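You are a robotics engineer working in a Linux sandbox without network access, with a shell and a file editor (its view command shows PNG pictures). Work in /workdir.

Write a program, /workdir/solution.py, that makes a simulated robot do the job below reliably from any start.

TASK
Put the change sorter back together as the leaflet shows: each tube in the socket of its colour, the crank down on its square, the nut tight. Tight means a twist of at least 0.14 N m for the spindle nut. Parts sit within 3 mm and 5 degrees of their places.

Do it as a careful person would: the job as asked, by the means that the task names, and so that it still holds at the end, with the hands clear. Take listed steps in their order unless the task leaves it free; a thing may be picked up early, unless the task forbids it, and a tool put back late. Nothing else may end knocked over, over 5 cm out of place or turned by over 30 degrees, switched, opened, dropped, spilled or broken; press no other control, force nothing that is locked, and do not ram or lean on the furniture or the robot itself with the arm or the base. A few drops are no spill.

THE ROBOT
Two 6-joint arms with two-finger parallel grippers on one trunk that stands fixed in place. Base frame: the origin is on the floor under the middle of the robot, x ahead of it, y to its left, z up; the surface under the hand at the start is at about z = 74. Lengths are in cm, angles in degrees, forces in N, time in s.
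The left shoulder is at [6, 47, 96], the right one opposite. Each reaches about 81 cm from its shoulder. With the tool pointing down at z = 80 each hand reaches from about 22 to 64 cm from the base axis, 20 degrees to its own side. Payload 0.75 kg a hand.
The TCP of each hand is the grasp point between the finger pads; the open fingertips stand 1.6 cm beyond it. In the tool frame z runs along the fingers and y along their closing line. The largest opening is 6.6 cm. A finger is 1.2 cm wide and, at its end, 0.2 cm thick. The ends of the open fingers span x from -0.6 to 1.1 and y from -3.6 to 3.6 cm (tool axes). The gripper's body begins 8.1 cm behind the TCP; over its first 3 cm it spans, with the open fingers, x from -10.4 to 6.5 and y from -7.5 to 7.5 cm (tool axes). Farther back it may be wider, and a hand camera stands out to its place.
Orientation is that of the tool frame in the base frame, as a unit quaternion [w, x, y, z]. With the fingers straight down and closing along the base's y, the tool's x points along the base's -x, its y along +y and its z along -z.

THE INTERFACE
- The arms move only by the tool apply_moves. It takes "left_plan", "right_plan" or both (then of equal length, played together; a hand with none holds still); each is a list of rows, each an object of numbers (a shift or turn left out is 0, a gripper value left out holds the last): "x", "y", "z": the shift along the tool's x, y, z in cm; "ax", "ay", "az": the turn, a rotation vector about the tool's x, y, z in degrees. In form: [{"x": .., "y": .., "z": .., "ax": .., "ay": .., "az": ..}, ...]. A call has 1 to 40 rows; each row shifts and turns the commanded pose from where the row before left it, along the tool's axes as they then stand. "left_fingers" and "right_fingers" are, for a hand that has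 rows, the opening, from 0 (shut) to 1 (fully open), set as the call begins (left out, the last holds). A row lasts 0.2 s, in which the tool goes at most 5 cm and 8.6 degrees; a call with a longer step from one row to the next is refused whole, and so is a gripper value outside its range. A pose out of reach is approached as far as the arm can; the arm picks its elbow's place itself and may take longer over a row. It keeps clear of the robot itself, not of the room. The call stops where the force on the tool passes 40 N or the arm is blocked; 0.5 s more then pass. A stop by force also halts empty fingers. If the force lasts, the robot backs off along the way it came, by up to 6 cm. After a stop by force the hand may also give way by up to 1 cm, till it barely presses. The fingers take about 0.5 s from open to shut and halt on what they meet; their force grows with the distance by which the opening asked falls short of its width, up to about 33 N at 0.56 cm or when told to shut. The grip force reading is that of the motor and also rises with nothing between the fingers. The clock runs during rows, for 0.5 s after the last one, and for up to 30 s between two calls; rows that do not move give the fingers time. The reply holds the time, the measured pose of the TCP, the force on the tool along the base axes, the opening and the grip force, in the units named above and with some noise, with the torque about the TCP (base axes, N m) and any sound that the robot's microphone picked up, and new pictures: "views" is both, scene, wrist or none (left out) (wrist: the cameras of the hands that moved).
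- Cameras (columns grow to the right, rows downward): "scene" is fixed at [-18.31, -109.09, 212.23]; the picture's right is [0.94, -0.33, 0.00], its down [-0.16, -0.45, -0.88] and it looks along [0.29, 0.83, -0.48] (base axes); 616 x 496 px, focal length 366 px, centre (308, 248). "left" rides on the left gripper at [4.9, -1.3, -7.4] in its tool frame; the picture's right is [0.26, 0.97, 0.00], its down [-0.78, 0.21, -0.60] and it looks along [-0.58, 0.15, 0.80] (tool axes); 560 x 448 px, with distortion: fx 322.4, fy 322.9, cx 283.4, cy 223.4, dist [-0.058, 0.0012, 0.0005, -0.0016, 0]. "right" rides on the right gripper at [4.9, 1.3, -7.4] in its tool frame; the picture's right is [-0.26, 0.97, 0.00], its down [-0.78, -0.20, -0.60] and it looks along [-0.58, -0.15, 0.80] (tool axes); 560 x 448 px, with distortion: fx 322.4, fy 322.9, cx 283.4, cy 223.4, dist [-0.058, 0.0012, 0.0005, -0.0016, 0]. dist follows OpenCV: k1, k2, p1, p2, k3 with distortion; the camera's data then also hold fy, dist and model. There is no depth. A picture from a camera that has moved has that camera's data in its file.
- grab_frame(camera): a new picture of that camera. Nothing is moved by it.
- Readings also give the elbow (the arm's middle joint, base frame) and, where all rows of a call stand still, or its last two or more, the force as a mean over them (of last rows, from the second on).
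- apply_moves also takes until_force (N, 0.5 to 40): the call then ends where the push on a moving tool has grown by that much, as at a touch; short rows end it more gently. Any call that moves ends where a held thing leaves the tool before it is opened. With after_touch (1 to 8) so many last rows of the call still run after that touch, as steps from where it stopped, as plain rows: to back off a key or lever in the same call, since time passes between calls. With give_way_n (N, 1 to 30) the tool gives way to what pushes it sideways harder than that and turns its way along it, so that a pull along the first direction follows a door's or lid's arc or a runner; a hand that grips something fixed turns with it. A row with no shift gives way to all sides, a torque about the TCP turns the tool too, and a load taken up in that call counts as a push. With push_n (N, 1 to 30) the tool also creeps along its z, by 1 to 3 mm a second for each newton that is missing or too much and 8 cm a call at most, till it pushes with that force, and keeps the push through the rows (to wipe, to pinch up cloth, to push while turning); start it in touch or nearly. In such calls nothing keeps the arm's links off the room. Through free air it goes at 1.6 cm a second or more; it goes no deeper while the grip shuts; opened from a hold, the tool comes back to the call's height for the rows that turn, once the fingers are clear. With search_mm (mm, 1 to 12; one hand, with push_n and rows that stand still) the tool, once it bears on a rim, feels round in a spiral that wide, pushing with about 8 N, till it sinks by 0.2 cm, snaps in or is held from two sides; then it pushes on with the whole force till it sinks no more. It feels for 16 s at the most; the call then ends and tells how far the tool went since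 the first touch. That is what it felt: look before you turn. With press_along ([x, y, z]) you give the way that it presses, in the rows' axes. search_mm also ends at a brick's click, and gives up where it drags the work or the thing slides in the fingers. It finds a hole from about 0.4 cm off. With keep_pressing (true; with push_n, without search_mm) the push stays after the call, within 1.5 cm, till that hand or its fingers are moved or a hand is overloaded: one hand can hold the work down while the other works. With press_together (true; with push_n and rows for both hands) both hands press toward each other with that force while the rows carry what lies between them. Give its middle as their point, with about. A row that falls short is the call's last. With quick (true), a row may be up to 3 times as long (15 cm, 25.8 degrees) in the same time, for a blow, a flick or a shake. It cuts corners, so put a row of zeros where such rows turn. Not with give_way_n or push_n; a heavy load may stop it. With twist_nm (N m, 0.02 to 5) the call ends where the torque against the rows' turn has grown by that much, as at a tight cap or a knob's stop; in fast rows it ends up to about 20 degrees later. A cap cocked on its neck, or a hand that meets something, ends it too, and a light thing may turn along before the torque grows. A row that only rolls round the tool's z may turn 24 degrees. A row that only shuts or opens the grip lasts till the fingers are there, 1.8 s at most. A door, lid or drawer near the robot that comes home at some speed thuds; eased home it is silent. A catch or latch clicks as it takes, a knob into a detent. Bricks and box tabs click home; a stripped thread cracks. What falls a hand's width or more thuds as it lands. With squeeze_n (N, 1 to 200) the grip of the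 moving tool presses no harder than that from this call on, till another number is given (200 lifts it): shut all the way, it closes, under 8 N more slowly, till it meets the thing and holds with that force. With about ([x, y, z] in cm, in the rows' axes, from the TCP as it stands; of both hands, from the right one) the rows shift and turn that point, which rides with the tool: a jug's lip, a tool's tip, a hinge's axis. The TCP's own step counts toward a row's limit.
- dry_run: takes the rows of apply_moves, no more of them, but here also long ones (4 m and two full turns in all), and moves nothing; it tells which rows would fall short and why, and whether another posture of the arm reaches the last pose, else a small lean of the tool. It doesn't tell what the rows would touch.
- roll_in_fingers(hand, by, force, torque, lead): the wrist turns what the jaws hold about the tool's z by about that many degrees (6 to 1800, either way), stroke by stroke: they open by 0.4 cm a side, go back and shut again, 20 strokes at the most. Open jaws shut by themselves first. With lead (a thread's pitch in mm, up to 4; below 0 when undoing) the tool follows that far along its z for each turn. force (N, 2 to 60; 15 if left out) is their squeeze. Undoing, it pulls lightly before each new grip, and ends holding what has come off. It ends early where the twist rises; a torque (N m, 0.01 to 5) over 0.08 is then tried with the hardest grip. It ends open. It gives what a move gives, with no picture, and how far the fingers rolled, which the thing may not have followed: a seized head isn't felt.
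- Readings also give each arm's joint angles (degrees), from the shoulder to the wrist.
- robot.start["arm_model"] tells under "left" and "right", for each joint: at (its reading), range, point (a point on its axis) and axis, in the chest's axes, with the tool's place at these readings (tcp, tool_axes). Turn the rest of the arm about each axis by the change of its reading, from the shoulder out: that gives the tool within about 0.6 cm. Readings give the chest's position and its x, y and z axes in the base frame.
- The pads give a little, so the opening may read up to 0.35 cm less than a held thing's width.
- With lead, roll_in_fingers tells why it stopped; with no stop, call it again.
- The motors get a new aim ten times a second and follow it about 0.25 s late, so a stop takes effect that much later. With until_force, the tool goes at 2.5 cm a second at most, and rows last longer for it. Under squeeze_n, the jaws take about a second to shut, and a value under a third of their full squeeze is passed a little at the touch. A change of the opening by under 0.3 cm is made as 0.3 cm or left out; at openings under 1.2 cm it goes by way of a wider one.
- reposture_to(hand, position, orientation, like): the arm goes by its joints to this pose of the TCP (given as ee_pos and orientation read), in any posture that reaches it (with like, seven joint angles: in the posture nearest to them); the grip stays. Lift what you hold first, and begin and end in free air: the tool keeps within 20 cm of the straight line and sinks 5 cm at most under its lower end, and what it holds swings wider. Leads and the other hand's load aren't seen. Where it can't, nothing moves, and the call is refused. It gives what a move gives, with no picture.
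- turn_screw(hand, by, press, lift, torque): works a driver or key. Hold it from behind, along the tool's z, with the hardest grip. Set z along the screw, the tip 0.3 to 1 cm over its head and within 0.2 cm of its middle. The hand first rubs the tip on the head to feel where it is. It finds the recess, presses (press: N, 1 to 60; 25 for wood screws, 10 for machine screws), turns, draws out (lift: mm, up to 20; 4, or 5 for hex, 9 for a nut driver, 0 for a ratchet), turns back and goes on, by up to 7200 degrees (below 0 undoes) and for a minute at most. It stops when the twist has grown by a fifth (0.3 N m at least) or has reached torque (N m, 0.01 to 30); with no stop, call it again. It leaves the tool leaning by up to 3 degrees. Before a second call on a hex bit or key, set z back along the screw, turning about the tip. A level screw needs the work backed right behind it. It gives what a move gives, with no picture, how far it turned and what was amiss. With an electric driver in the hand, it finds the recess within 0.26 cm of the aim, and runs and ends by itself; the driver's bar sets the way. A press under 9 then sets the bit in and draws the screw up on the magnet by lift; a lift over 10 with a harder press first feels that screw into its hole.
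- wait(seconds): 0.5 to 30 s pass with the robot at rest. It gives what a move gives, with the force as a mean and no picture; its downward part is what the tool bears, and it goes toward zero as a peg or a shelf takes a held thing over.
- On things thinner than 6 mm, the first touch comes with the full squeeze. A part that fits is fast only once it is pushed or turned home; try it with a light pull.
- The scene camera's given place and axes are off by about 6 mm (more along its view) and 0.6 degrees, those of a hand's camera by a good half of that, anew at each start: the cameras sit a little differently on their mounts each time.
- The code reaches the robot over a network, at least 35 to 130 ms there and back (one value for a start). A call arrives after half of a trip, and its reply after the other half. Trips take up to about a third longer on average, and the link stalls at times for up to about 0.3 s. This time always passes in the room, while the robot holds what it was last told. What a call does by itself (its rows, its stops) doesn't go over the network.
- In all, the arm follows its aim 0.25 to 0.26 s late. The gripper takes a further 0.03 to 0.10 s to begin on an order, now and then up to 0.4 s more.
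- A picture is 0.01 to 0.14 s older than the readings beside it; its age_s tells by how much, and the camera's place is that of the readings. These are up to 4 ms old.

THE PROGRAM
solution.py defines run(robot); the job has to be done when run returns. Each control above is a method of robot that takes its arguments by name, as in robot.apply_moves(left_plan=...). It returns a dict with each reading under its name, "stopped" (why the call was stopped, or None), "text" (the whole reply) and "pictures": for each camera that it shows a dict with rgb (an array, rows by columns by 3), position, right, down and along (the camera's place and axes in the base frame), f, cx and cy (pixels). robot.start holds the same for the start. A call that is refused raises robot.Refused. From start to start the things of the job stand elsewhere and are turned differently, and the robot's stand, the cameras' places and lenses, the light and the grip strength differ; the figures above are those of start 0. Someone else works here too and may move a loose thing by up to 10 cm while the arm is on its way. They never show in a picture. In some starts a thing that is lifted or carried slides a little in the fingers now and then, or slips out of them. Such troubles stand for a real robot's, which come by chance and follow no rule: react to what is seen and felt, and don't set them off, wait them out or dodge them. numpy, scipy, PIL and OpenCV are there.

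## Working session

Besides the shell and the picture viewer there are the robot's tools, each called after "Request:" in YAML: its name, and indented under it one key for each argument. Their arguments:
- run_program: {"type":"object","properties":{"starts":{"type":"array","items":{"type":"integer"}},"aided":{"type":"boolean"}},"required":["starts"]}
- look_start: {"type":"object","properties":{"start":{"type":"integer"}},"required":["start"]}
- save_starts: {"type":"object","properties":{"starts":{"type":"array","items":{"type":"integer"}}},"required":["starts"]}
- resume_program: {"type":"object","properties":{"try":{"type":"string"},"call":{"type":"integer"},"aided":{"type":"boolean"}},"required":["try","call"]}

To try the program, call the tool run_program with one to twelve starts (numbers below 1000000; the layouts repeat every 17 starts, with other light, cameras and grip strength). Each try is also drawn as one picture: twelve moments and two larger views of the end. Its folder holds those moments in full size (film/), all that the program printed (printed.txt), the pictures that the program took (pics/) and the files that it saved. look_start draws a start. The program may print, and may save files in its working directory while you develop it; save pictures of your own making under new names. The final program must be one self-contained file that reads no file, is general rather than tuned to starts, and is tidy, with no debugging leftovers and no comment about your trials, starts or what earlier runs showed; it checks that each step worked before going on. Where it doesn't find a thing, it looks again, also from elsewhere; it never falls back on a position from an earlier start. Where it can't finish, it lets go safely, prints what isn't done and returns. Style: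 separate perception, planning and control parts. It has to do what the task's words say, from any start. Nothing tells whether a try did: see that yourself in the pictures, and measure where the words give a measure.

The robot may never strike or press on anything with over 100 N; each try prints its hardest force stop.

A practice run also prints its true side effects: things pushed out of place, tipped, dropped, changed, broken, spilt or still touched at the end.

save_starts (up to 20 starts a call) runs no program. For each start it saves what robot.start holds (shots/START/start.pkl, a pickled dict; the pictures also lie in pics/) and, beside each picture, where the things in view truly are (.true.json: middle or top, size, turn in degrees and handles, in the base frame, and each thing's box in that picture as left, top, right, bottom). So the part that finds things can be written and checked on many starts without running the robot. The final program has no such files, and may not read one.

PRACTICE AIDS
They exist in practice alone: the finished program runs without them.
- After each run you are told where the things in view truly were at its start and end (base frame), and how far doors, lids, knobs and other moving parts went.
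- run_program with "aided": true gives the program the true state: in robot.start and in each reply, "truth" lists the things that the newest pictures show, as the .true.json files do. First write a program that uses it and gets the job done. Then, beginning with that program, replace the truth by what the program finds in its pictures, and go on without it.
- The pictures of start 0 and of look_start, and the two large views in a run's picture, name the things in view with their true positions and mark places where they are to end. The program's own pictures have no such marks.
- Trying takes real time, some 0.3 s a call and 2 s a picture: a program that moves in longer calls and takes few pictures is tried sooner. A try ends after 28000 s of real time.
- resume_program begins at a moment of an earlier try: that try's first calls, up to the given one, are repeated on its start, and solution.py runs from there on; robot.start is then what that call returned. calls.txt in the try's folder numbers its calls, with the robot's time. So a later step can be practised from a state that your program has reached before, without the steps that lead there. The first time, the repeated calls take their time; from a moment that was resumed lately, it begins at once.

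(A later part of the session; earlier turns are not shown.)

View /workdir/v/a.png

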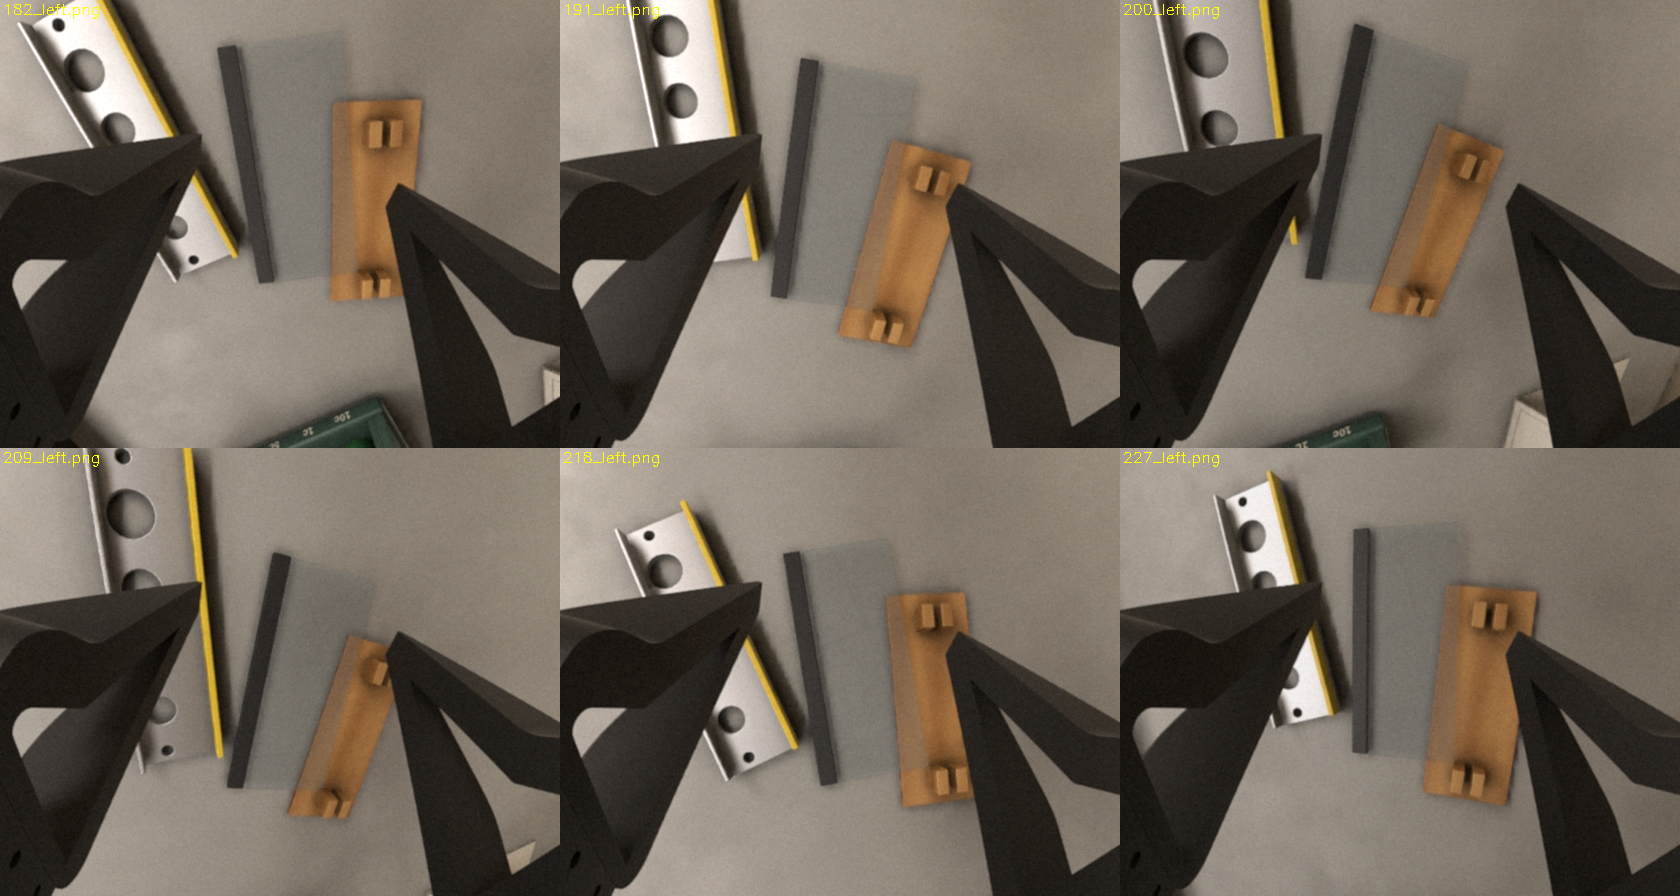

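View /workdir/v/b.png

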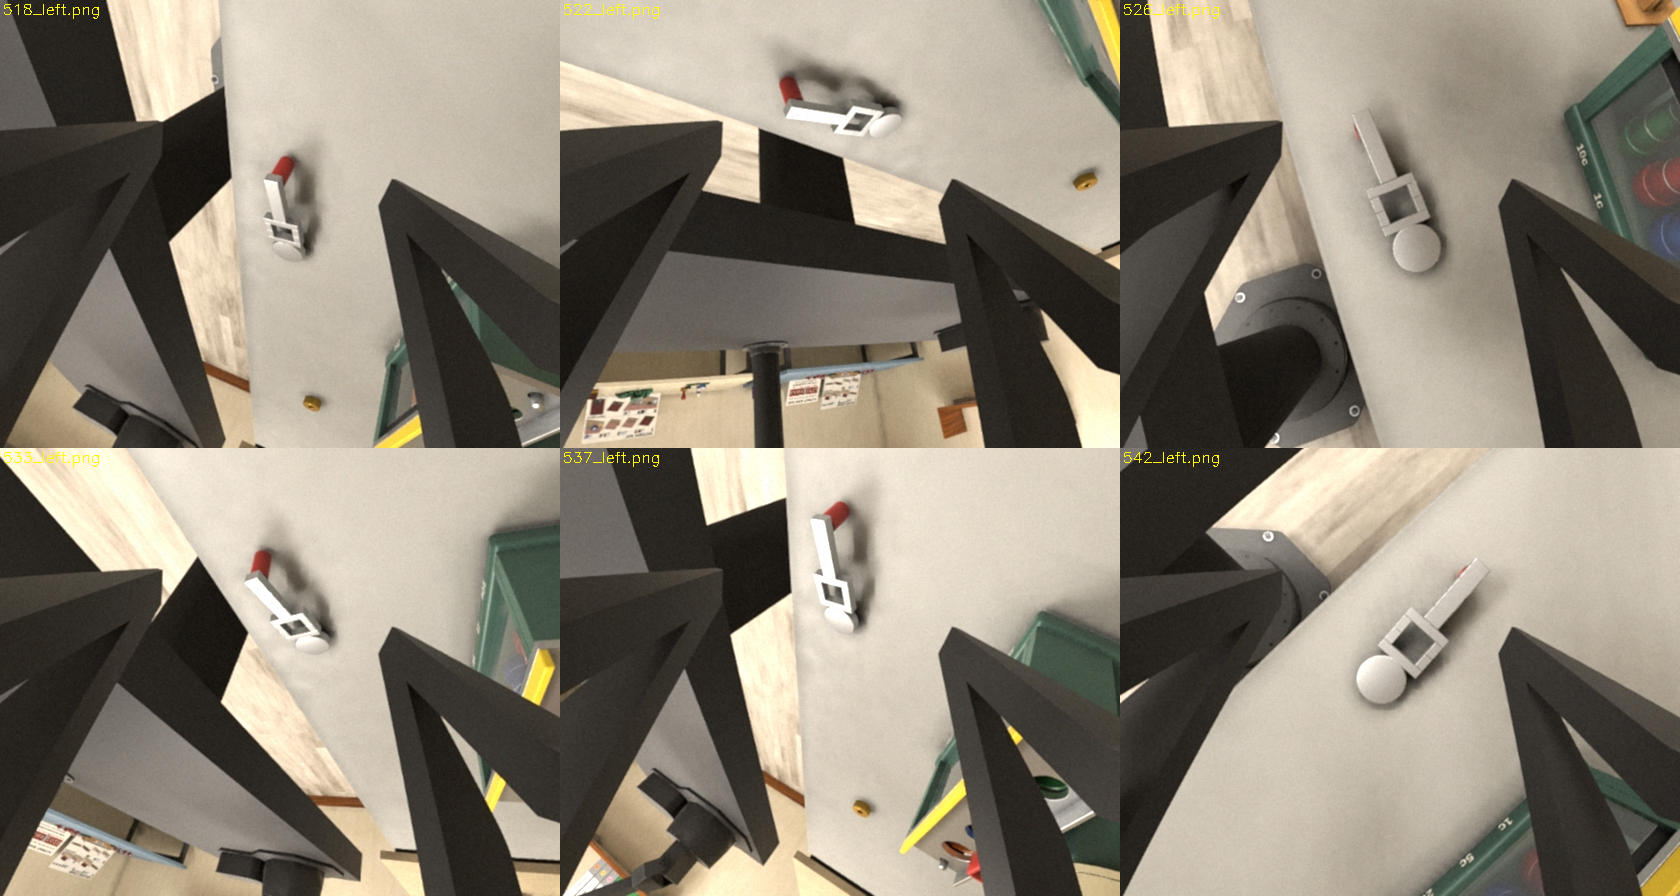

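```bash
cd /workdir; sed -n 1,330p src/d_world.py
```

```text
# =============================================================================
# Perception: where the hands and the parts truly are
# =============================================================================

TABLE_LEVEL = 74.0
WORK_AREA = np.array([[16, -56], [86, 62]])
LEAFLET = Shape(9, Box((70, 100), (-60, 18), (0, 27), GLASS))      # the room at the back that it may take up
TABLE_SPOTS = np.array([(x, y, 0) for x in np.arange(19, 83, 3.0) for y in np.arange(-52, 58, 3.0)])


def covariance(lengths, angles):
    """Covariance of a twist with these standard deviations."""
    return np.diag(np.r_[np.broadcast_to(lengths, 3), np.radians(np.broadcast_to(angles, 3))] ** 2)


def on_table(length, angle, pose=np.eye(4)):
    """Covariance of a part at this pose that may slide and turn on the table."""
    tilt = 0.05 if is_standing(pose) else 3
    carry = np.kron(np.eye(2), pose[:3, :3].T)
    return carry @ covariance((length, length, tilt / 20), (tilt, tilt, angle)) @ carry.T


def upright(pose):
    """The pose stood upright at z = 0."""
    return shift(*pose[:2, 3]) @ turn('z', yaw_of(pose))


def is_standing(pose):
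    """Whether a part at this pose over the table stands on it as it should."""
    return lean_of(pose) < 5 and abs(pose[2, 3]) < 0.2


class World:
    """A Kalman filter over the errors of both arms and the poses of the parts.

    Each pose is kept in the frame of its holder: the table, a hand or another part.
    """

    OFFSETS = np.array([1.3, 0.6, 0.6, 2.7, 2.2, 3.2])
    GIVE = np.array([0, 0.4, 0.6, 0.3, 0.3, 0])
    FLEX = np.array([0.1, 0.1, 0.12, 0.15, 0.15, 0.15])
    FLEX_TRAVEL = 40.0
    MODEL_ERROR = covariance(0.012, 0.12)
    TIP_ERROR = covariance((1.0, 1.0, 0.25), 90)       # how far the TCP is from where it is read

    def __init__(self, start):
        cameras = [hand + ' camera' for hand in HANDS]
        sizes = {**dict.fromkeys(HANDS, 18), **dict.fromkeys(['table', *cameras, *PARTS], 6)}
        ends = np.cumsum(list(sizes.values()))
        self.slots = {name: slice(end - size, end) for (name, size), end in zip(sizes.items(), ends)}
        self.spread = np.zeros((ends[-1],) * 2)
        self.linkages = {hand: Linkage(hand) for hand in HANDS}
        self.holders, self.poses, self.joints, self.openings = {}, {}, {}, {}
        self.put('table', None, shift(z=TABLE_LEVEL), covariance((0, 0, 0.3), 0))
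        for hand, camera in zip(HANDS, cameras):
            self.put(camera, hand, CAMERA_MOUNT[hand], covariance(0.25, 0.4))
            self.joints[hand] = read_joints(hand, start)
            self._block(hand)[:] = np.diag(np.r_[self.OFFSETS, self.GIVE, self.FLEX] ** 2)
            self.observe(None, hand, self.pose(hand), np.linalg.inv(self.TIP_ERROR))
        self.read(start)

    def _block(self, name):
        return self.spread[self.slots[name], self.slots[name]]

    def _map(self, name, rows):
        """Makes the errors of one name this linear function of all the errors."""
        change = np.eye(len(self.spread))
        change[self.slots[name]] = rows
        self.spread = change @ self.spread @ change.T

    def read(self, reply):
        """Takes in the readings of a reply."""
        for hand in HANDS:
            joints = read_joints(hand, reply)
            kept = np.exp(-np.abs(joints - self.joints[hand]).max() / self.FLEX_TRAVEL)
            self.linkages[hand].errors[2] *= kept
            self._map(hand, np.eye(len(self.spread))[self.slots[hand]] * np.repeat([1, 1, kept], 6)[:, None])
            self._block(hand)[12:, 12:] += np.diag(self.FLEX ** 2) * (1 - kept ** 2)
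            self.joints[hand], self.openings[hand] = joints, reply[hand + '_gripper_width']

    def locate(self, name):
        """A pose in the base frame, and the twist there that each of the errors gives it."""
        motion = np.zeros((6, len(self.spread)))
        if name is None:
            return np.eye(4), motion
        if name in HANDS:
            frames, pose = self.linkages[name].chain(self.joints[name])
            twists = joint_twists(frames)
            motion[:, self.slots[name]] = np.hstack([twists, twists * joint_loads(self.joints[name]), twists])
        else:
            holder, motion = self.locate(self.holders[name])
            pose = holder @ self.poses[name]
            motion[:, self.slots[name]] = adjoint(pose)
        return pose, motion

    def between(self, frame, name):
        """A pose in the frame of another, and the twist in its own axes that each error gives it."""
        (origin, origin_motion), (pose, motion) = self.locate(frame), self.locate(name)
        return inverse(origin) @ pose, adjoint(inverse(pose)) @ (motion - origin_motion)

    def pose(self, name, frame=None):
        return self.between(frame, name)[0]

    def doubt(self, name, frame=None):
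        """Covariance of a pose in the frame of another."""
        motion = self.between(frame, name)[1]
        return motion @ self.spread @ motion.T

    def knows(self, name):
        """Whether the place of a thing, and of all that holds it, is known."""
        return name is None or name in HANDS or (name in self.holders and self.knows(self.holders[name]))

    def parts(self):
        return [name for name in PARTS if self.knows(name)]

    def put(self, name, holder, pose, spread):
        self.holders[name], self.poses[name] = holder, pose
        self._map(name, 0)
        self._block(name)[:] = spread

    def forget(self, name):
        del self.holders[name], self.poses[name]

    def loosen(self, name, spread):
        self._block(name)[:] += spread

    def unsettle(self, share):
        """Doubts the arms' errors and the base's place anew, by this share of the doubt at the start."""
        for hand in HANDS:
            self._block(hand)[:6, :6] += np.diag(share * self.OFFSETS) ** 2
        self.loosen('table', covariance((0, 0, 0.3 * share), 0))
        self.loosen('base', on_table(share, 3 * share))

    def play(self, name, slide, give=0.0):
        """Covariance of how a held part slides and swings on the pads, and how they give."""
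        carry = adjoint(inverse(self.poses[name]) @ shift(*PAD_MIDDLE))
        return carry @ covariance((slide, give, slide), (10 * give, 25 * slide, 10 * give)) @ carry.T

    def hand_over(self, name, holder, spread):
        """Gives a part, where it is, to another holder."""
        self.poses[name], motion = self.between(holder, name)
        self.holders[name] = holder
        self._map(name, motion)
        self.loosen(name, spread)

    def observe(self, frame, name, pose, information, gradient=0):
        """Takes in what is known of a pose in the frame of another."""
        total, identity = np.zeros(len(self.spread)), np.eye(len(self.spread))
        for _ in range(3):
            estimate, motion = self.between(frame, name)
            pull = motion.T @ (gradient - information @ pose_twist(inverse(pose) @ estimate))
            damping = np.linalg.inv(identity + self.spread @ motion.T @ information @ motion)
            step = damping @ (self.spread @ pull - total)
            total += step
            for hand in HANDS:
                self.linkages[hand].errors += step[self.slots[hand]].reshape(3, 6)
            for body in self.poses:
                self.poses[body] = self.poses[body] @ twist_pose(step[self.slots[body]])
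        spread = damping @ self.spread
        self.spread = (spread + spread.T) / 2

    def take_in(self, hand, name, sighting, error=MODEL_ERROR):
        """Takes in a sighting by a hand's camera, which may be off by an error of this covariance."""
        share = np.linalg.inv(np.eye(6) + sighting.information @ error)
        self.observe(hand + ' camera', name, sighting.pose, share @ sighting.information, share @ sighting.gradient)

    def balls(self, hand):
        """Centres and radii of balls that cover an arm, without its fingers."""
        return self.linkages[hand].balls(self.joints[hand], BODY_BALLS)


def is_good(seen):
    return seen is not None and seen.edges > 0.42 and seen.colours > np.interp(seen.edges, [0.45, 0.6], [0.5, 0.25])


def is_bad(seen):
    if seen.shown < 0.55:
        return seen.shown > 0.3 and seen.edges < 0.25
    return seen.edges < 0.4 or (seen.edges < 0.55 and seen.colours < 0.25)


def worth_of(seen):
    return seen.edges * seen.colours * seen.shown ** 0.3


def bearing_error(shape, pose):
    """Covariance of a sighting of a body at this pose in a camera's frame, of which only the bearing is trusted."""
    middle, error = shift(*shape.centre), covariance(0.05, 3)
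    sight = inverse(pose @ middle)[:3, 3]
    error[:3, :3] += np.outer(sight, sight) * 0.03 ** 2
    return adjoint(middle) @ error @ adjoint(middle).T


def in_line_with(shape, pose, bodies):
    """Those of the bodies, in a camera's frame, that may hide some of a body at this pose."""
    middle, chosen = transform(pose, shape.centre[None])[0], []
    for body, place in bodies:
        centre = transform(place, body.centre[None])[0]
        nearest = middle * np.clip(centre @ middle / (middle @ middle), 0, 1)
        if np.linalg.norm(centre - nearest) < shape.radius + body.radius:
            chosen.append((body, place))
    return chosen


class Search:
    """Seeks a lost part in any pose, on the table or on other things, in pictures from different places."""

    # camera: its pose over the table; rays: to the patches of the part's key colour; areas: theirs, at 1 cm;
    # channels: how blue the bare table looks, the saturation and the brightness, each by a telling difference.
    View = namedtuple('View', 'picture camera rays areas channels')
    # host: what holds the part, if it has fallen into a seat, else the table.
    Fit = namedtuple('Fit', 'worth pose host sure')
    CAMERA_ERROR, GUESS_ERROR = covariance(0.12, 0.3), covariance(0.3, 4)

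    def __init__(self, world, name, random):
        self.world, self.part, self.random = world, PARTS[name], random
        self.seats = [SEATS[name], STAND_SEAT] if name == 'shield' else [SEATS[name]]
        self.origin = self.focus = transform(world.pose(name, 'table'), self.part.shape.centre[None])[0]
        self.views, self.bodies, self.leads = [], [], []
        rolls = range(0, 360 if self.part.symmetry == 360 else 181, 30)
        pitches = (0, -22, 22) if self.part.symmetry > 90 else (0,)
        self.turns = np.array([turn('z', yaw) @ turn('y', pitch) @ turn('x', roll)
                               for yaw, pitch, roll in product(range(0, 360, 20), pitches, rolls)])

    def likely_places(self, count):
        """Points over the table, round and under the focus, at which to look for the part."""
        return np.c_[self.random.normal(self.focus[:2], 4.5, (count, 2)),
                     self.random.uniform(1, self.focus[2] + 2, count)]

    def others(self, view, pose):
        """The known parts that may hide the lost one at this pose, in the camera's frame."""
        table = inverse(view.camera)
        return in_line_with(self.part.shape, table @ pose, [(shape, table @ place) for shape, place in self.bodies])

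    def room(self, points):
        """Least distance from the points to the table and to the known parts."""
        return min(points[:, 2].min(),
                   *(shape.distance(transform(inverse(pose), points)).min() for shape, pose in self.bodies))

    def is_borne(self, fit):
        """Whether the part would rest on something at the pose of this fit."""
        points = transform(fit.pose, self.part.shape.edges[:, :3])
        room, *lowered = (self.room(points - [0, 0, drop]) for drop in (0, 0.3, 0.6, 1.0))
        return abs(room) < 0.5 and (fit.host != 'table' or min(lowered) < room - 0.1)

    def view_of(self, picture):
        camera = self.world.pose(picture.hand + ' camera', 'table')
        bare = np.isinf(picture.cover).astype(np.uint8)
        for shape, pose in self.bodies:
            points = transform(inverse(camera) @ pose, shape.samples)
            if unit(points)[:, 2].max() > 0.55:
                cv2.fillConvexPoly(bare, cv2.convexHull(picture.lens.project(points).astype(np.int32)), 0)
        bare = cv2.erode(bare, np.ones((7, 7), np.uint8))
        middles, areas = (np.concatenate([column[:6] for column in columns]) for columns in
                          zip(picture.blobs(self.part.key[0]), picture.blobs(self.part.key[0], bare)))
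        red, green, blue = cv2.split(cv2.GaussianBlur(picture.image, (0, 0), 1.5))
        channels = cv2.merge([np.where(bare, (blue - red) / (red + green + blue + 1e-3), np.nan) / 0.012,
                              picture.hsv[..., 1] / 0.06, np.log(picture.hsv[..., 2] + 0.02) / 0.5])
        return self.View(picture, camera, unit(picture.lens.rays(middles)) @ camera[:3, :3].T,
                         areas / picture.lens.focal.prod(), channels)

    def seeds(self):
        """Points, with their covariances, at which the newest rays cross earlier ones; the likeliest first."""
        new, slack, crossings = self.views[0], self.part.key[2] + 0.2, []
        for old in self.views[1:]:
            eyes = np.array([new.camera[:3, 3], old.camera[:3, 3]])
            for i, j in product(range(len(new.rays)), range(len(old.rays))):
                rays = np.array([new.rays[i], old.rays[j]])
                across = np.eye(3) - rays[:, None] * rays[:, :, None]
                doubt = np.linalg.pinv(across.sum(0))
                point = doubt @ np.einsum('kij,kj->i', across, eyes)
                miss = np.linalg.norm(across[0] @ (point - eyes[0]))
                shares = np.array([new.areas[i], old.areas[j]]) * ((point - eyes) ** 2).sum(1) / self.part.patch
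                if (rays[0] @ rays[1] < 0.98 and miss < 1.5 * slack and -2 < point[2] < 24 and shares.max() > 0.1
                        and (point[:2] > WORK_AREA[0] - 5).all() and (point[:2] < WORK_AREA[1] + 5).all()):
                    cost = (miss / slack + np.abs(np.log(shares)).mean() + abs(self.room(point[None]) - 1.5) / 3
                            + np.linalg.norm((point - self.origin)[:2]) / 12)
                    crossings.append((cost, point, doubt * slack ** 2))
        seeds = []
        for _, point, doubt in sorted(crossings, key=lambda crossing: crossing[0]):
            if all(np.linalg.norm(point - other) > 2 * slack for other, _ in seeds):
                seeds.append((point, doubt))
        return seeds[:3]

    def marks_worth(self, view, pose):
        """How well a picture shows the marks of the part at this pose; below 0 if they are lacking."""
        lens, pose, worth = view.picture.lens, inverse(view.camera) @ pose, 0
        for channel, higher, lower, normals in self.part.marks:
            points = transform(pose, np.array([higher, lower]))
            shown = (((unit(inverse(pose)[:3, 3] - higher) * normals).sum(1) > 0.4)
                     & lens.sees(points, view.picture.cover).all(0))
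            first, second = sample(view.channels, lens.project(points))[..., channel]
            worth += 0.3 * np.nansum(np.clip(first - second - 0.25, -1, 1)[shown]) / max(shown.sum(), 4)
        return worth

    def guesses(self, point, doubt):
        """The poses about a seed, with their covariances, that best match the newest picture."""
        shape, key, view = self.part.shape, shift(*self.part.key[1]), self.views[0]
        poses = shift(*point) @ self.turns @ inverse(key)
        lowest = transform(poses, shape.samples)[..., 2].min(1)
        guesses = []
        for pose in poses[lowest > -0.2 * shape.radius - 1.5 * doubt[2, 2] ** 0.5]:
            spread = covariance(0, 9)
            spread[:3, :3] = pose[:3, :3].T @ doubt @ pose[:3, :3]
            spread = adjoint(key) @ spread @ adjoint(key).T
            near, score = seek_outline(shape, inverse(view.camera) @ pose, spread, view.picture,
                                       self.others(view, pose), self.random)
            guesses.append((score + self.marks_worth(view, view.camera @ near), view.camera @ near, spread))
        return [guess[1:] for guess in sorted(guesses, key=lambda guess: -guess[0])[:16]]

    def refine(self, pose, spread, homes):
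        """Fits a guess to all the pictures, twice over."""
        shape = self.part.shape
        for widening in (1, 0.3):
            doubt, sightings = widening * spread, []
            for view in self.views[::-1]:
                expected, doubt = inverse(view.camera) @ pose, doubt + self.CAMERA_ERROR
                others = self.others(view, pose)
                near, score = seek_outline(shape, expected, doubt, view.picture, others, self.random)
                seen = fit_outline(shape, near, expected, doubt, view.picture, others) if np.isfinite(score) else None
                sightings += [seen] if seen else []
                if is_good(seen):
                    pose, doubt = view.camera @ seen.pose, np.linalg.inv(np.linalg.inv(doubt) + seen.information)
        marks = sum(self.marks_worth(view, pose) for view in self.views)
        worths = np.array([worth_of(seen) for seen in sightings if is_good(seen)])
        host = next((host for host, home in homes.items()
                     if gap(home, pose)[0] < 0.5 and lean_of(pose) < 8), 'table')
        marked = marks > 0.08 or not self.part.marks or host != 'table'
```

```bash
cd /workdir; sed -n 330,630p src/d_world.py
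```

```text
        marked = marks > 0.08 or not self.part.marks or host != 'table'
        sure = (worths > 0.36).sum() >= 2 if marked else marks >= 0 and (worths > 0.55).sum() >= 3
        self.log.append((marks, sightings))
        return self.Fit(marks + sum(map(worth_of, sightings)) + 0.03 * pose[2, 2], pose, host,
                        sure and not any(map(is_bad, sightings)))

    def add(self, picture, hints=()):
        """Takes in a picture, and poses that are worth trying; returns the fit of the part, once it is sure."""
        world = self.world
        self.bodies = [(PARTS[name].shape, world.pose(name, 'table')) for name in world.parts()]
        self.views = [self.view_of(picture), *self.views[:2]]
        homes = {seat.host: world.pose(seat.host, 'table') @ seat.pose for seat in self.seats if world.knows(seat.host)}
        guesses = [(pose, self.GUESS_ERROR) for pose in (*homes.values(), *self.leads, *hints)]
        guesses += [guess for seed in self.seeds() for guess in self.guesses(*seed)]
        self.log = []
        fits = [self.refine(*guess, homes) for guess in guesses]
        self.log = list(zip(fits, self.log))
        fits = [fit for fit in sorted(fits, key=lambda fit: -fit.worth) if fit.worth > 0.4 and self.is_borne(fit)]
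        self.leads, self.focus = [fit.pose for fit in fits[:3]], self.origin
        if fits and fits[0].worth > self.random.uniform(0.2, 0.8):
            self.focus = transform(fits[0].pose, self.part.shape.centre[None])[0]
        return fits[0] if fits and fits[0].sure else None


class Vision:
    """Finds the parts in the hand cameras' pictures and keeps the world up to date."""

    ROUGH_LOOKS = 7

    def __init__(self, world, start):
        self.world = world
        self.lenses = {hand: Lens(start['pictures'][hand]) for hand in HANDS}
        self.greys = {hand: [] for hand in HANDS}
        self.misses = dict.fromkeys(PARTS, 0)
        self.last_poses = {'base': shift(45, 0, TABLE_LEVEL)}
        self.searches = {}
        self.fitted = {}        # the parts that are done, with the poses on the base in which they were left
        self.first_looks = []
        self.rough = True       # whether the cameras may still be so far off that an outline is easily mistaken
        self.random = np.random.default_rng(0)
        world.put('shield', 'stand', STAND_SEAT.pose, covariance((0.3, 0.05, 0.03), (2, 0.3, 0.5)))
        self.log = []

    def develop(self, hand, data):
        """The picture that a hand's camera has just taken, by the table's colour in its first ones."""
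        lens, rgb, greys, cover = self.lenses[hand], data['rgb'], self.greys[hand], self.cover(hand)
        if len(greys) < 5:
            spots = transform(self.world.pose('table', hand + ' camera'), TABLE_SPOTS[TABLE_SPOTS[:, 0] < 68])
            spots = spots[lens.sees(spots, cover) & (np.linalg.norm(spots, axis=1) > 25)]
            if len(spots) > 35:
                greys.append(np.median(sample(cv2.blur(rgb, (5, 5)), lens.project(spots)[None])[0], 0))
        return Picture(hand, lens, rgb, np.median(greys or rgb[np.isinf(cover)], 0), cover)

    def cover(self, hand):
        """Depth of the robot at each pixel of a hand's camera."""
        world, camera = self.world, hand + ' camera'
        centres, radii = world.balls(OTHER_HAND[hand])
        return self.lenses[hand].cover([(world.pose(each, camera), world.openings[each]) for each in HANDS], 3,
                                       zip(transform(inverse(world.pose(camera)), centres), radii))

    def calibrate(self, picture):
        """Finds how the camera sits on its hand from the empty fingers."""
        world, hand = self.world, picture.hand
        fingers, expected = Fingers(world.openings[hand]), world.pose(hand, hand + ' camera')
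        spread = world.doubt(hand, hand + ' camera') + World.MODEL_ERROR
        picture.cover = np.full_like(picture.cover, np.inf)
        pose, _ = seek_outline(fingers, expected, spread, picture, (), self.random)
        sighting = fit_outline(fingers, pose, expected, spread, picture, (), (12, 6, 3))
        if sighting and sighting.edges > 0.5:
            world.take_in(hand, hand, sighting)
        picture.cover = self.cover(hand)

    def others(self, picture, name, pose):
        """The parts that may hide some of a part at this pose, in the camera's frame."""
        world = self.world
        places = {other: world.pose(other, picture.hand + ' camera') for other in world.parts() if other != name}
        places.update({other: pose @ world.poses[other] for other in world.poses if world.holders[other] == name})
        return in_line_with(PARTS[name].shape, pose, [(PARTS[other].shape, place) for other, place in places.items()])

    def sight(self, picture, name, slack=0, aside=np.eye(4)):
        """Fits a known part to the picture, near where it is thought to be or so far aside from there."""
        camera, shape = picture.hand + ' camera', PARTS[name].shape
        expected = self.world.pose(name, camera) @ aside
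        spread = self.world.doubt(name, camera) + 4 * World.MODEL_ERROR + slack
        others = self.others(picture, name, expected)
        pose, score = seek_outline(shape, expected, spread, picture, others, self.random)
        return fit_outline(shape, pose, expected, spread, picture, others) if np.isfinite(score) else None

    def take_in(self, picture, name, seen):
        error = bearing_error(PARTS[name].shape, seen.pose) if self.rough else World.MODEL_ERROR
        self.world.take_in(picture.hand, name, seen, error)

    def track(self, picture, name):
        """Follows a part; tells if it is where it should be, or None if the picture cannot tell."""
        world = self.world
        if np.linalg.norm(world.pose(name, picture.hand + ' camera')[:3, 3]) > 62:
            return None
        seen = self.sight(picture, name)
        if seen is None or seen.shown < 0.12:
            return None
        if name not in self.fitted and (seen.edges < 0.58 or not is_good(seen)):
            holder = world.holders[name]
            slack = (world.play(name, 0.3, 0.03) if holder in HANDS else
                     on_table(0.8, 6, world.poses[name]) if holder == 'table' else covariance(0.35, 5))
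            loose = self.sight(picture, name, slack)
            if is_good(loose) and loose.shown > 0.3 and loose.edges > seen.edges + 0.09:
                world.loosen(name, slack)
                seen = loose
        if world.holders[name] in HANDS and not is_good(seen):
            seen = self.find_swung(picture, name, seen) or seen
        if name not in self.fitted and (name == 'rail' or (name == 'shield' and world.holders[name] != 'base')):
            seen = self.find_slid(picture, name, seen) or seen
        if name == 'crank' and name in self.fitted and is_bad(seen):
            seen = self.find_turned_crank(picture) or seen
        self.log.append((picture.hand, name, seen))
        if is_good(seen):
            self.take_in(picture, name, seen)
            return True
        return False if is_bad(seen) and (seen.shown > 0.55 or not self.is_loose(name)) else None

    def is_loose(self, name):
        return name in SEATS and self.world.holders.get(name) == 'table'

    def find_swung(self, picture, name, seen):
        """Seeks a held part all round the axis of the pads; returns a far better sighting."""
        world = self.world
        held, slack = world.poses[name], world.play(name, 0.3, 0.03)
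        swings = inverse(held) @ about(PAD_MIDDLE, turn('y', np.arange(-100, 101, 20))) @ held
        sightings = [self.sight(picture, name, slack, swing) for swing in swings]
        swung = max(filter(is_good, sightings), key=worth_of, default=seen)
        if swung.shown < 0.4 or swung.edges < 0.6 or swung.colours < 0.8 or worth_of(swung) < 2 * worth_of(seen):
            return None
        angle = pose_twist(world.pose(picture.hand + ' camera', world.holders[name]) @ swung.pose @ inverse(held))[4]
        note('swung', name, np.degrees(angle), seen[3:], swung[3:])
        world.poses[name] = about(PAD_MIDDLE, turn('y', np.degrees(angle))) @ held
        world.loosen(name, world.play(name, 0.3, 0.03))
        return swung

    def find_slid(self, picture, name, seen):
        """Seeks a long part along its length, which most of its edges do not tell; returns a far better sighting."""
        world, slack = self.world, covariance((0.6, 0.15, 0.05), (0.3, 1, 2))
        here = max(filter(None, [seen, self.sight(picture, name, slack)]), key=worth_of)
        sightings = [self.sight(picture, name, slack, shift(x)) for x in np.arange(-9, 10, 1.5) if x]
        slid = max(filter(is_good, sightings), key=worth_of, default=here)
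        if slid.colours < 0.8 or slid.edges < max(here.edges + 0.07, 0.55) or worth_of(slid) < 1.22 * worth_of(here):
            return None
        slide = (world.pose(picture.hand + ' camera', name) @ slid.pose)[0, 3]
        note('slid', name, slide, here[3:], slid[3:])
        world.poses[name] = world.poses[name] @ shift(slide)
        world.loosen(name, slack)
        return slid

    def find_turned_crank(self, picture):
        """Seeks the crank all round the spindle, and turns the disc to suit; returns its sighting, if it is sure."""
        world, slack = self.world, covariance(0, (0, 0, 6))
        sightings = [self.sight(picture, 'crank', slack, turn('z', angle)) for angle in range(0, 360, 12)]
        seen = max(filter(is_good, sightings), key=worth_of, default=None)
        if seen is None or seen.shown < 0.3 or seen.edges < 0.52 or seen.colours < 0.7:
            return None
        angle = yaw_of(world.pose(picture.hand + ' camera', 'crank') @ seen.pose)
        note('crank found', angle, seen.shown, seen.edges, seen.colours)
        world.poses['disc'] = world.poses['disc'] @ turn('z', angle)
        world.loosen('disc', slack)
        return seen

    def find_square(self, picture):
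        """Finds how the disc is turned on the spindle, by its square; tells if the picture leaves no doubt."""
        world, camera = self.world, picture.hand + ' camera'
        pose, spread = world.pose('disc', camera), world.doubt('disc', camera) + covariance(0.06, (0.3, 0.3, 2))
        others = self.others(picture, 'disc', pose)
        sightings = [fit_outline(HUB_SQUARE, guess, guess, spread, picture, others)
                     for guess in pose @ turn('z', np.arange(-45, 45, 6))]
        turns = [(seen.edges, yaw_of(inverse(pose) @ seen.pose)) for seen in sightings if seen and seen.shown > 0.6]
        edges, angle = max(turns, default=(0, 0))
        note('square', picture.hand, edges, angle, max([e for e, a in turns if abs(wrap(a - angle, 90)) > 7], default=0))
        if edges < 0.5 or any(other > edges - 0.12 for other, yaw in turns if abs(wrap(yaw - angle, 90)) > 7):
            return False
        world.poses['disc'] = world.poses['disc'] @ turn('z', angle)
        return True

    def seeds(self, picture, name, level):
        """Places at this level over the table, not yet taken, at which the picture shows a part's key colour."""
        world, colour = self.world, PARTS[name].key[0]
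        camera = world.pose(picture.hand + ' camera', 'table')
        middles, areas = picture.blobs(colour)
        rays = picture.lens.rays(middles) @ camera[:3, :3].T
        depths = (level - camera[2, 3]) / np.minimum(rays[:, 2], -1e-3)
        places = camera[:3, 3] + depths[:, None] * rays
        shares = areas * (depths / picture.lens.focal[0]) ** 2 / PARTS[name].patch
        usable = ((depths < 70) & (shares > 0.15) & (shares < 3.5)
                  & ((places[:, :2] > WORK_AREA[0]) & (places[:, :2] < WORK_AREA[1])).all(1)
                  & (LEAFLET.distance(places + [0, 0, 5]) > -3))        # it has pictures of the parts
        for other in world.parts():
            if other != name:
                local, shape = transform(world.pose('table', other), places), PARTS[other].shape
                usable &= ((local < shape.low - 0.3) | (local > shape.high + 0.3))[:, :2].any(1)
        return places[usable][:4]

    def guesses(self, picture, name):
        """Poses on the table near which a part may stand; one that was lost may not have moved."""
        part, key = PARTS[name], np.array(PARTS[name].key[1])
        for place, yaw in product(self.seeds(picture, name, key[2]), range(0, part.symmetry, 20)):
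            yield shift(*place) @ turn('z', yaw) @ shift(*-key)
        if name in self.last_poses:
            yield upright(self.last_poses[name])

    def discover(self, picture, name):
        """The best sighting of a part anywhere on the table."""
        part, camera = PARTS[name], picture.hand + ' camera'
        table, table_doubt = self.world.pose('table', camera), self.world.doubt('table', camera)
        key, slack, guesses = shift(*part.key[1]), part.key[2], []
        for guess in self.guesses(picture, name):
            carry, ray = adjoint(inverse(guess)), unit(inverse(table @ guess @ key)[:3, 3])
            free = carry @ table_doubt @ carry.T + on_table(30, 9, guess)
            across = (np.eye(3) - np.outer(ray, ray)) @ adjoint(inverse(key))[:3] / slack
            spread = np.linalg.inv(np.linalg.inv(free) + across.T @ across)
            others = self.others(picture, name, table @ guess)
            guesses.append((*seek_outline(part.shape, table @ guess, spread, picture, others, self.random),
                            spread, others))
        sightings = []
        for pose, _, spread, others in sorted(guesses, key=lambda guess: -guess[1])[:3]:
            pose, _ = seek_outline(part.shape, pose, spread / 3, picture, others, self.random)
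            sightings.append(fit_outline(part.shape, pose, pose, spread, picture, others))
        return max(filter(None, sightings), key=worth_of, default=None)

    def find(self, picture, name):
        """Seeks a part anywhere on the table; tells if it was found."""
        world, seen = self.world, self.discover(picture, name)
        shown, colours = (0.4, 0.5) if name == 'base' else (0.8, 0.7)
        if not is_good(seen) or seen.shown < shown or seen.colours < colours:
            return False
        world.put(name, 'table', upright(world.pose(picture.hand + ' camera', 'table') @ seen.pose), on_table(20, 30))
        self.take_in(picture, name, seen)
        return True

    def retrieve(self, picture, name):
        """Goes on with the search for a lost part; tells if it was found."""
        standing, camera = self.discover(picture, name), self.world.pose(picture.hand + ' camera', 'table')
        fit = self.searches[name].add(picture, [camera @ standing.pose] if is_good(standing) else [])
        if fit:
            if fit.host == 'table' and is_standing(fit.pose):
                self.world.put(name, 'table', upright(fit.pose), on_table(0.3, 3))
            else:
                self.world.put(name, fit.host, self.world.pose('table', fit.host) @ fit.pose, covariance(0.2, 2.5))
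            del self.searches[name]
            note('found', name, fit.host, fit.pose[:3, 3], 'z', fit.pose[:3, 2], 'yaw', yaw_of(fit.pose), fit.worth)
        return bool(fit)

    def lose(self, name):
        """Forgets where a part is; one that can be picked up may have come to lie in any pose."""
        note('lose', name)
        world = self.world
        poses = {each: world.pose(each) for each in world.parts()}
        if name in SEATS:
            self.searches[name] = Search(world, name, self.random)
        world.forget(name)
        self.last_poses.update({each: pose for each, pose in poses.items() if not world.knows(each)})
        self.misses[name] = 0

    def read(self, picture):
        """Follows the known parts and seeks the missing ones; tells of each if it was seen, or None if in doubt."""
        world, verdicts = self.world, {}
        for name in PARTS:
            if world.knows(name):
                verdicts[name] = self.track(picture, name)
            elif name not in (*world.poses, *self.searches) and (name == 'base' or world.knows('base')):
                verdicts[name] = self.find(picture, name) or None
        for name in list(self.searches) if world.knows('base') else ():
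            verdicts[name] = self.retrieve(picture, name) or None
        return verdicts

    def update(self, pictures):
        """Reads the pictures of one look; returns the names of the parts that were seen."""
        readings = [(picture.hand, *item) for picture in pictures for item in self.read(picture).items()]
        askew = {self.world.holders[name] for _, name, verdict in readings if verdict is False}
        verdicts = {}
        for hand, name, verdict in readings:
            # What hangs askew in a hand may hide any of the loose parts from its camera.
            unsure = verdict is False and hand in askew and self.is_loose(name)
            verdicts.setdefault(name, []).append(None if unsure else verdict)
        if 'rail' in self.fitted and any(verdicts.get('rail', ())):
            for name in ('base', *TUBES):       # the rail shows where these are, which it largely hides
                verdicts[name].append(True)
        for name, verdict in verdicts.items():
            self.misses[name] = 0 if any(verdict) else self.misses[name] + verdict.count(False)
        return {name for name, verdict in verdicts.items() if any(verdict)}

    def get_bearings(self, reply, pictures):
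        """Reads the pictures of one of the first looks; after the last, all of them again and in full trust."""
        for picture in pictures:
            self.calibrate(picture)
        self.first_looks.append((reply, [picture.hand for picture in pictures]))
        seen = self.update(pictures)
        if len(self.first_looks) == self.ROUGH_LOOKS:
            self.rough, self.misses = False, dict.fromkeys(PARTS, 0)
            for reply, hands in self.first_looks:
                self.world.read(reply)
                seen = self.update([self.develop(hand, reply['pictures'][hand]) for hand in hands])
        return seen
```

```bash
cd /workdir; cat dev/rec.py dev/mk.sh dev/mkcp.py dev/final.py; sed -n 1,223p src/a_geometry.py | grep -n "def \|class " ; sed -n '/def resting/,/^$/p' src/a_geometry.py; ls runs | grep -E "^050|^035|^041_start341|^036"; ls runs/050_start109 runs/050_start113
```

```text
# ---- dev only: recorder, checkpoints
import pickle as _pk, time as _tm, os as _os, glob as _gl, traceback as _tb, copy as _cp
np.set_printoptions(precision=2,suppress=True,linewidth=200)
class Rec:
    def __init__(s,robot):
        s._r=robot;s.Refused=robot.Refused;s.start=robot.start;s.n=0;s.f=open('rec.pkl','wb');s.t0=_tm.time();s._put('start',{},robot.start)
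    def _put(s,name,kw,r):
        r=dict(r);s.clock=r.get('clock',0);s.last=r
        if r.get('pictures'): r['pictures']={k:{**v,'rgb':cv2.imencode('.png',v['rgb'],[cv2.IMWRITE_PNG_COMPRESSION,1])[1]} for k,v in r['pictures'].items()}
        _pk.dump((name,kw,r,_tm.time()-s.t0),s.f);s.f.flush()
    def note(s,tag,x): _pk.dump(('note',tag,x,_tm.time()-s.t0),s.f);s.f.flush()
    def __getattr__(s,name):
        def call(**kw):
            s.n+=1;r=getattr(s._r,name)(**kw);s._put(name,kw,r);return r
        return call
_G={}
def _fmt(x):
    if isinstance(x,np.ndarray) and x.shape==(6,): return '[%.2f %.2f %.2f | %.1f %.1f %.1f]'%(*x[:3],*np.degrees(x[3:]))
    return '%.2f'%x if isinstance(x,float) else str(x)
def note(*a):
    r=_G['robot'];open('log.txt','a').write('%3d %4.0f '%(r.n,r.clock)+' '.join(map(_fmt,a))+'\n')
def _plain(o,skip=()):
    return {k:v for k,v in o.__dict__.items() if k not in skip}
def _state():
    j=_G['job'];b=j.bench;w=b.world
    return dict(world=_plain(w,['linkages']),errors={h:w.linkages[h].errors for h in HANDS},vision=_plain(b.vision,['world','lenses','log','searches','first_looks']),
      lenses={h:_plain(b.vision.lenses[h]) for h in HANDS},arms={h:_plain(b.arms[h],['robot','on_reply','nominal','reply']) for h in HANDS},
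      bench=_plain(b,['robot','world','vision','arms','pictures']),job=_plain(j,['bench','world']))
def _restore(robot,S):
    class R0: pass
    r0=R0();r0.start=dict(robot.start);r0.start['pictures']={h:dict(f=1,cx=1,cy=1,rgb=np.zeros((2,2,3))) for h in HANDS}
    b=Workbench(r0);j=Assembly(b);b.robot=robot;w=b.world;w.__dict__.update(S['world']);b.vision.__dict__.update(S['vision']);b.__dict__.update(S['bench']);j.__dict__.update(S['job'])
    for h in HANDS: w.linkages[h].errors=S['errors'][h];b.vision.lenses[h].__dict__.update(S['lenses'][h]);b.arms[h].__dict__.update(S['arms'][h]);b.arms[h].robot=robot
    b.vision.rough=S['vision'].get('rough',False)
    if isinstance(b.vision.fitted,set): b.vision.fitted={n:w.pose(n,'base') for n in b.vision.fitted}
    return j
def checkpoint(tag):
    r=_G['robot'];_pk.dump(_state(),open('cp_%d.pkl'%r.n,'wb'));note('CHECKPOINT',tag)
_look0=Workbench.look
def _look(self,*hands):
    self.vision.log=[];r=_look0(self,*hands);rb=_G['robot'];w=self.world
    rb.note('look',dict(n=rb.n,state=_state(),log=[(h,n,tuple(s)) for h,n,s in self.vision.log]))
    open('looks.txt','a').write('%3d '%rb.n+' '.join('%s:%s %.2f/%.2f/%.2f%s'%(h[0],n[:4],s.shown,s.edges,s.colours,'' if is_good(s) else '!') for h,n,s in self.vision.log)+'\n')
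    return r
Workbench.look=_look
def begin(robot,resume=None):
    robot=_G['robot']=Rec(robot)
    if resume:
        robot.n=resume[1];j=_restore(robot,_pk.load(open(_gl.glob('/workdir/runs/%s*'%resume[0])[0]+'/cp_%d.pkl'%resume[1],'rb')))
    else: j=Assembly(Workbench(robot))
    _G['job']=j;return j
#!/bin/sh
cd /workdir; cat src/*.py dev/rec.py $1 > solution.py; python3 -c "import ast;ast.parse(open('solution.py').read())"
"""dev: writes a checkpoint from the state after a look: mkcp.py run call [lost name]"""
from lib import *
run,n=sys.argv[1],int(sys.argv[2])
R=records(run);L=[x[2] for x in R if x[0]=='note' and x[1]=='look']
S=[l for l in L if l['n']>=n][0];print(S['n'])
pickle.dump(S['state'],open(glob.glob('/workdir/runs/%s*'%run)[0]+'/cp_%d.pkl'%S['n'],'wb'))
if sys.argv[3:]:
    j,_=load_job(run,n-1);print(j.world.pose(sys.argv[3]).round(3).tolist())
"""builds the final solution.py: src without the dev notes"""
import glob,re,ast,sys
s=''.join(open(f).read() for f in sorted(glob.glob('/workdir/src/*.py')))
s=re.sub(r'(?m)^\s*(note|checkpoint)\(.*\)\n','',s) if False else ''.join(l for l in s.splitlines(True) if not re.match(r'\s*(note\(|checkpoint\(|self\.log\b)',l))
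s=re.sub(r"except Trouble as trouble:\n(?!\s*print)","except Trouble:\n",s)
s=re.sub(r'\n\n+(# =+\n# )',r'\n\n\n\1',s)
ast.parse(s);open(sys.argv[1] if sys.argv[1:] else '/workdir/solution.py','w').write(s)
18:def turn(axis, degrees):
29:def shift(x=0.0, y=0.0, z=0.0):
40:def inverse(pose):
44:def transform(pose, points):
49:def about(point, pose):
54:def twist_pose(twist):
60:def pose_twist(pose):
64:def adjoint(pose):
73:def gap(first, second):
79:def yaw_of(pose):
83:def lean_of(pose):
88:def wrap(degrees, period=360):
92:def unit(vectors):
102:class Shape:
105:    def __init__(self, step, *pieces):
119:    def _stations(self, low, high):
123:    def _add_edge(self, points, tangent, first_normal, second_normal, bevel, colour):
127:    def _add_box(self, x, y, z, colour, bevel):
139:    def _add_circle(self, centre, radius, z, up, outward, bevel, colour):
145:    def _add_ring(self, centre, inner, outer, z, colour, bevel):
154:    def _add_hole(self, centre, radius, z):
157:    def outline(self, eye):
181:    def hides(self, points, eye):
204:    def resting(self, angles, attitude):
209:    def distance(self, points):
211:        def outside(excess):
    def resting(self, angles, attitude):
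        """Poses of the body, over the origin of a floor, rolled from this attitude about x by each of the angles."""
        poses = about((0, 0, self.centre[2]), attitude @ turn('x', np.array(angles, float)))
        return shift(z=-transform(poses, self.edges[:, :3])[..., 2].min(-1)) @ poses

035_start54
035_start56
035_start58
035_start59
035_start61
035_start66
035_start68
035_start70
035_start72
035_start74
035_start80
035_start81
036_start102
036_start104
036_start105
036_start106
041_start341
050_start107
050_start108
050_start109
050_start110
050_start111
050_start112
050_start113
050_start115
runs/050_start109:
calls.txt
cp_128.pkl
cp_145.pkl
cp_164.pkl
cp_172.pkl
cp_20.pkl
cp_257.pkl
cp_35.pkl
cp_358.pkl
cp_394.pkl
cp_43.pkl
cp_431.pkl
cp_469.pkl
cp_481.pkl
cp_496.pkl
cp_504.pkl
cp_544.pkl
cp_561.pkl
cp_578.pkl
cp_58.pkl
cp_595.pkl
cp_613.pkl
cp_66.pkl
cp_811.pkl
cp_82.pkl
cp_90.pkl
film
film.png
log.txt
looks.txt
pics
printed.txt
rec.pkl
solution.py

runs/050_start113:
calls.txt
cp_125.pkl
cp_146.pkl
cp_154.pkl
cp_17.pkl
cp_170.pkl
cp_177.pkl
cp_191.pkl
cp_199.pkl
cp_282.pkl
cp_296.pkl
cp_304.pkl
cp_343.pkl
cp_359.pkl
cp_386.pkl
cp_420.pkl
cp_432.pkl
cp_480.pkl
cp_511.pkl
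cp_52.pkl
cp_532.pkl
cp_539.pkl
cp_553.pkl
cp_572.pkl
cp_71.pkl
cp_79.pkl
cp_807.pkl
film
film.png
log.txt
looks.txt
pics
printed.txt
rec.pkl
solution.py
```

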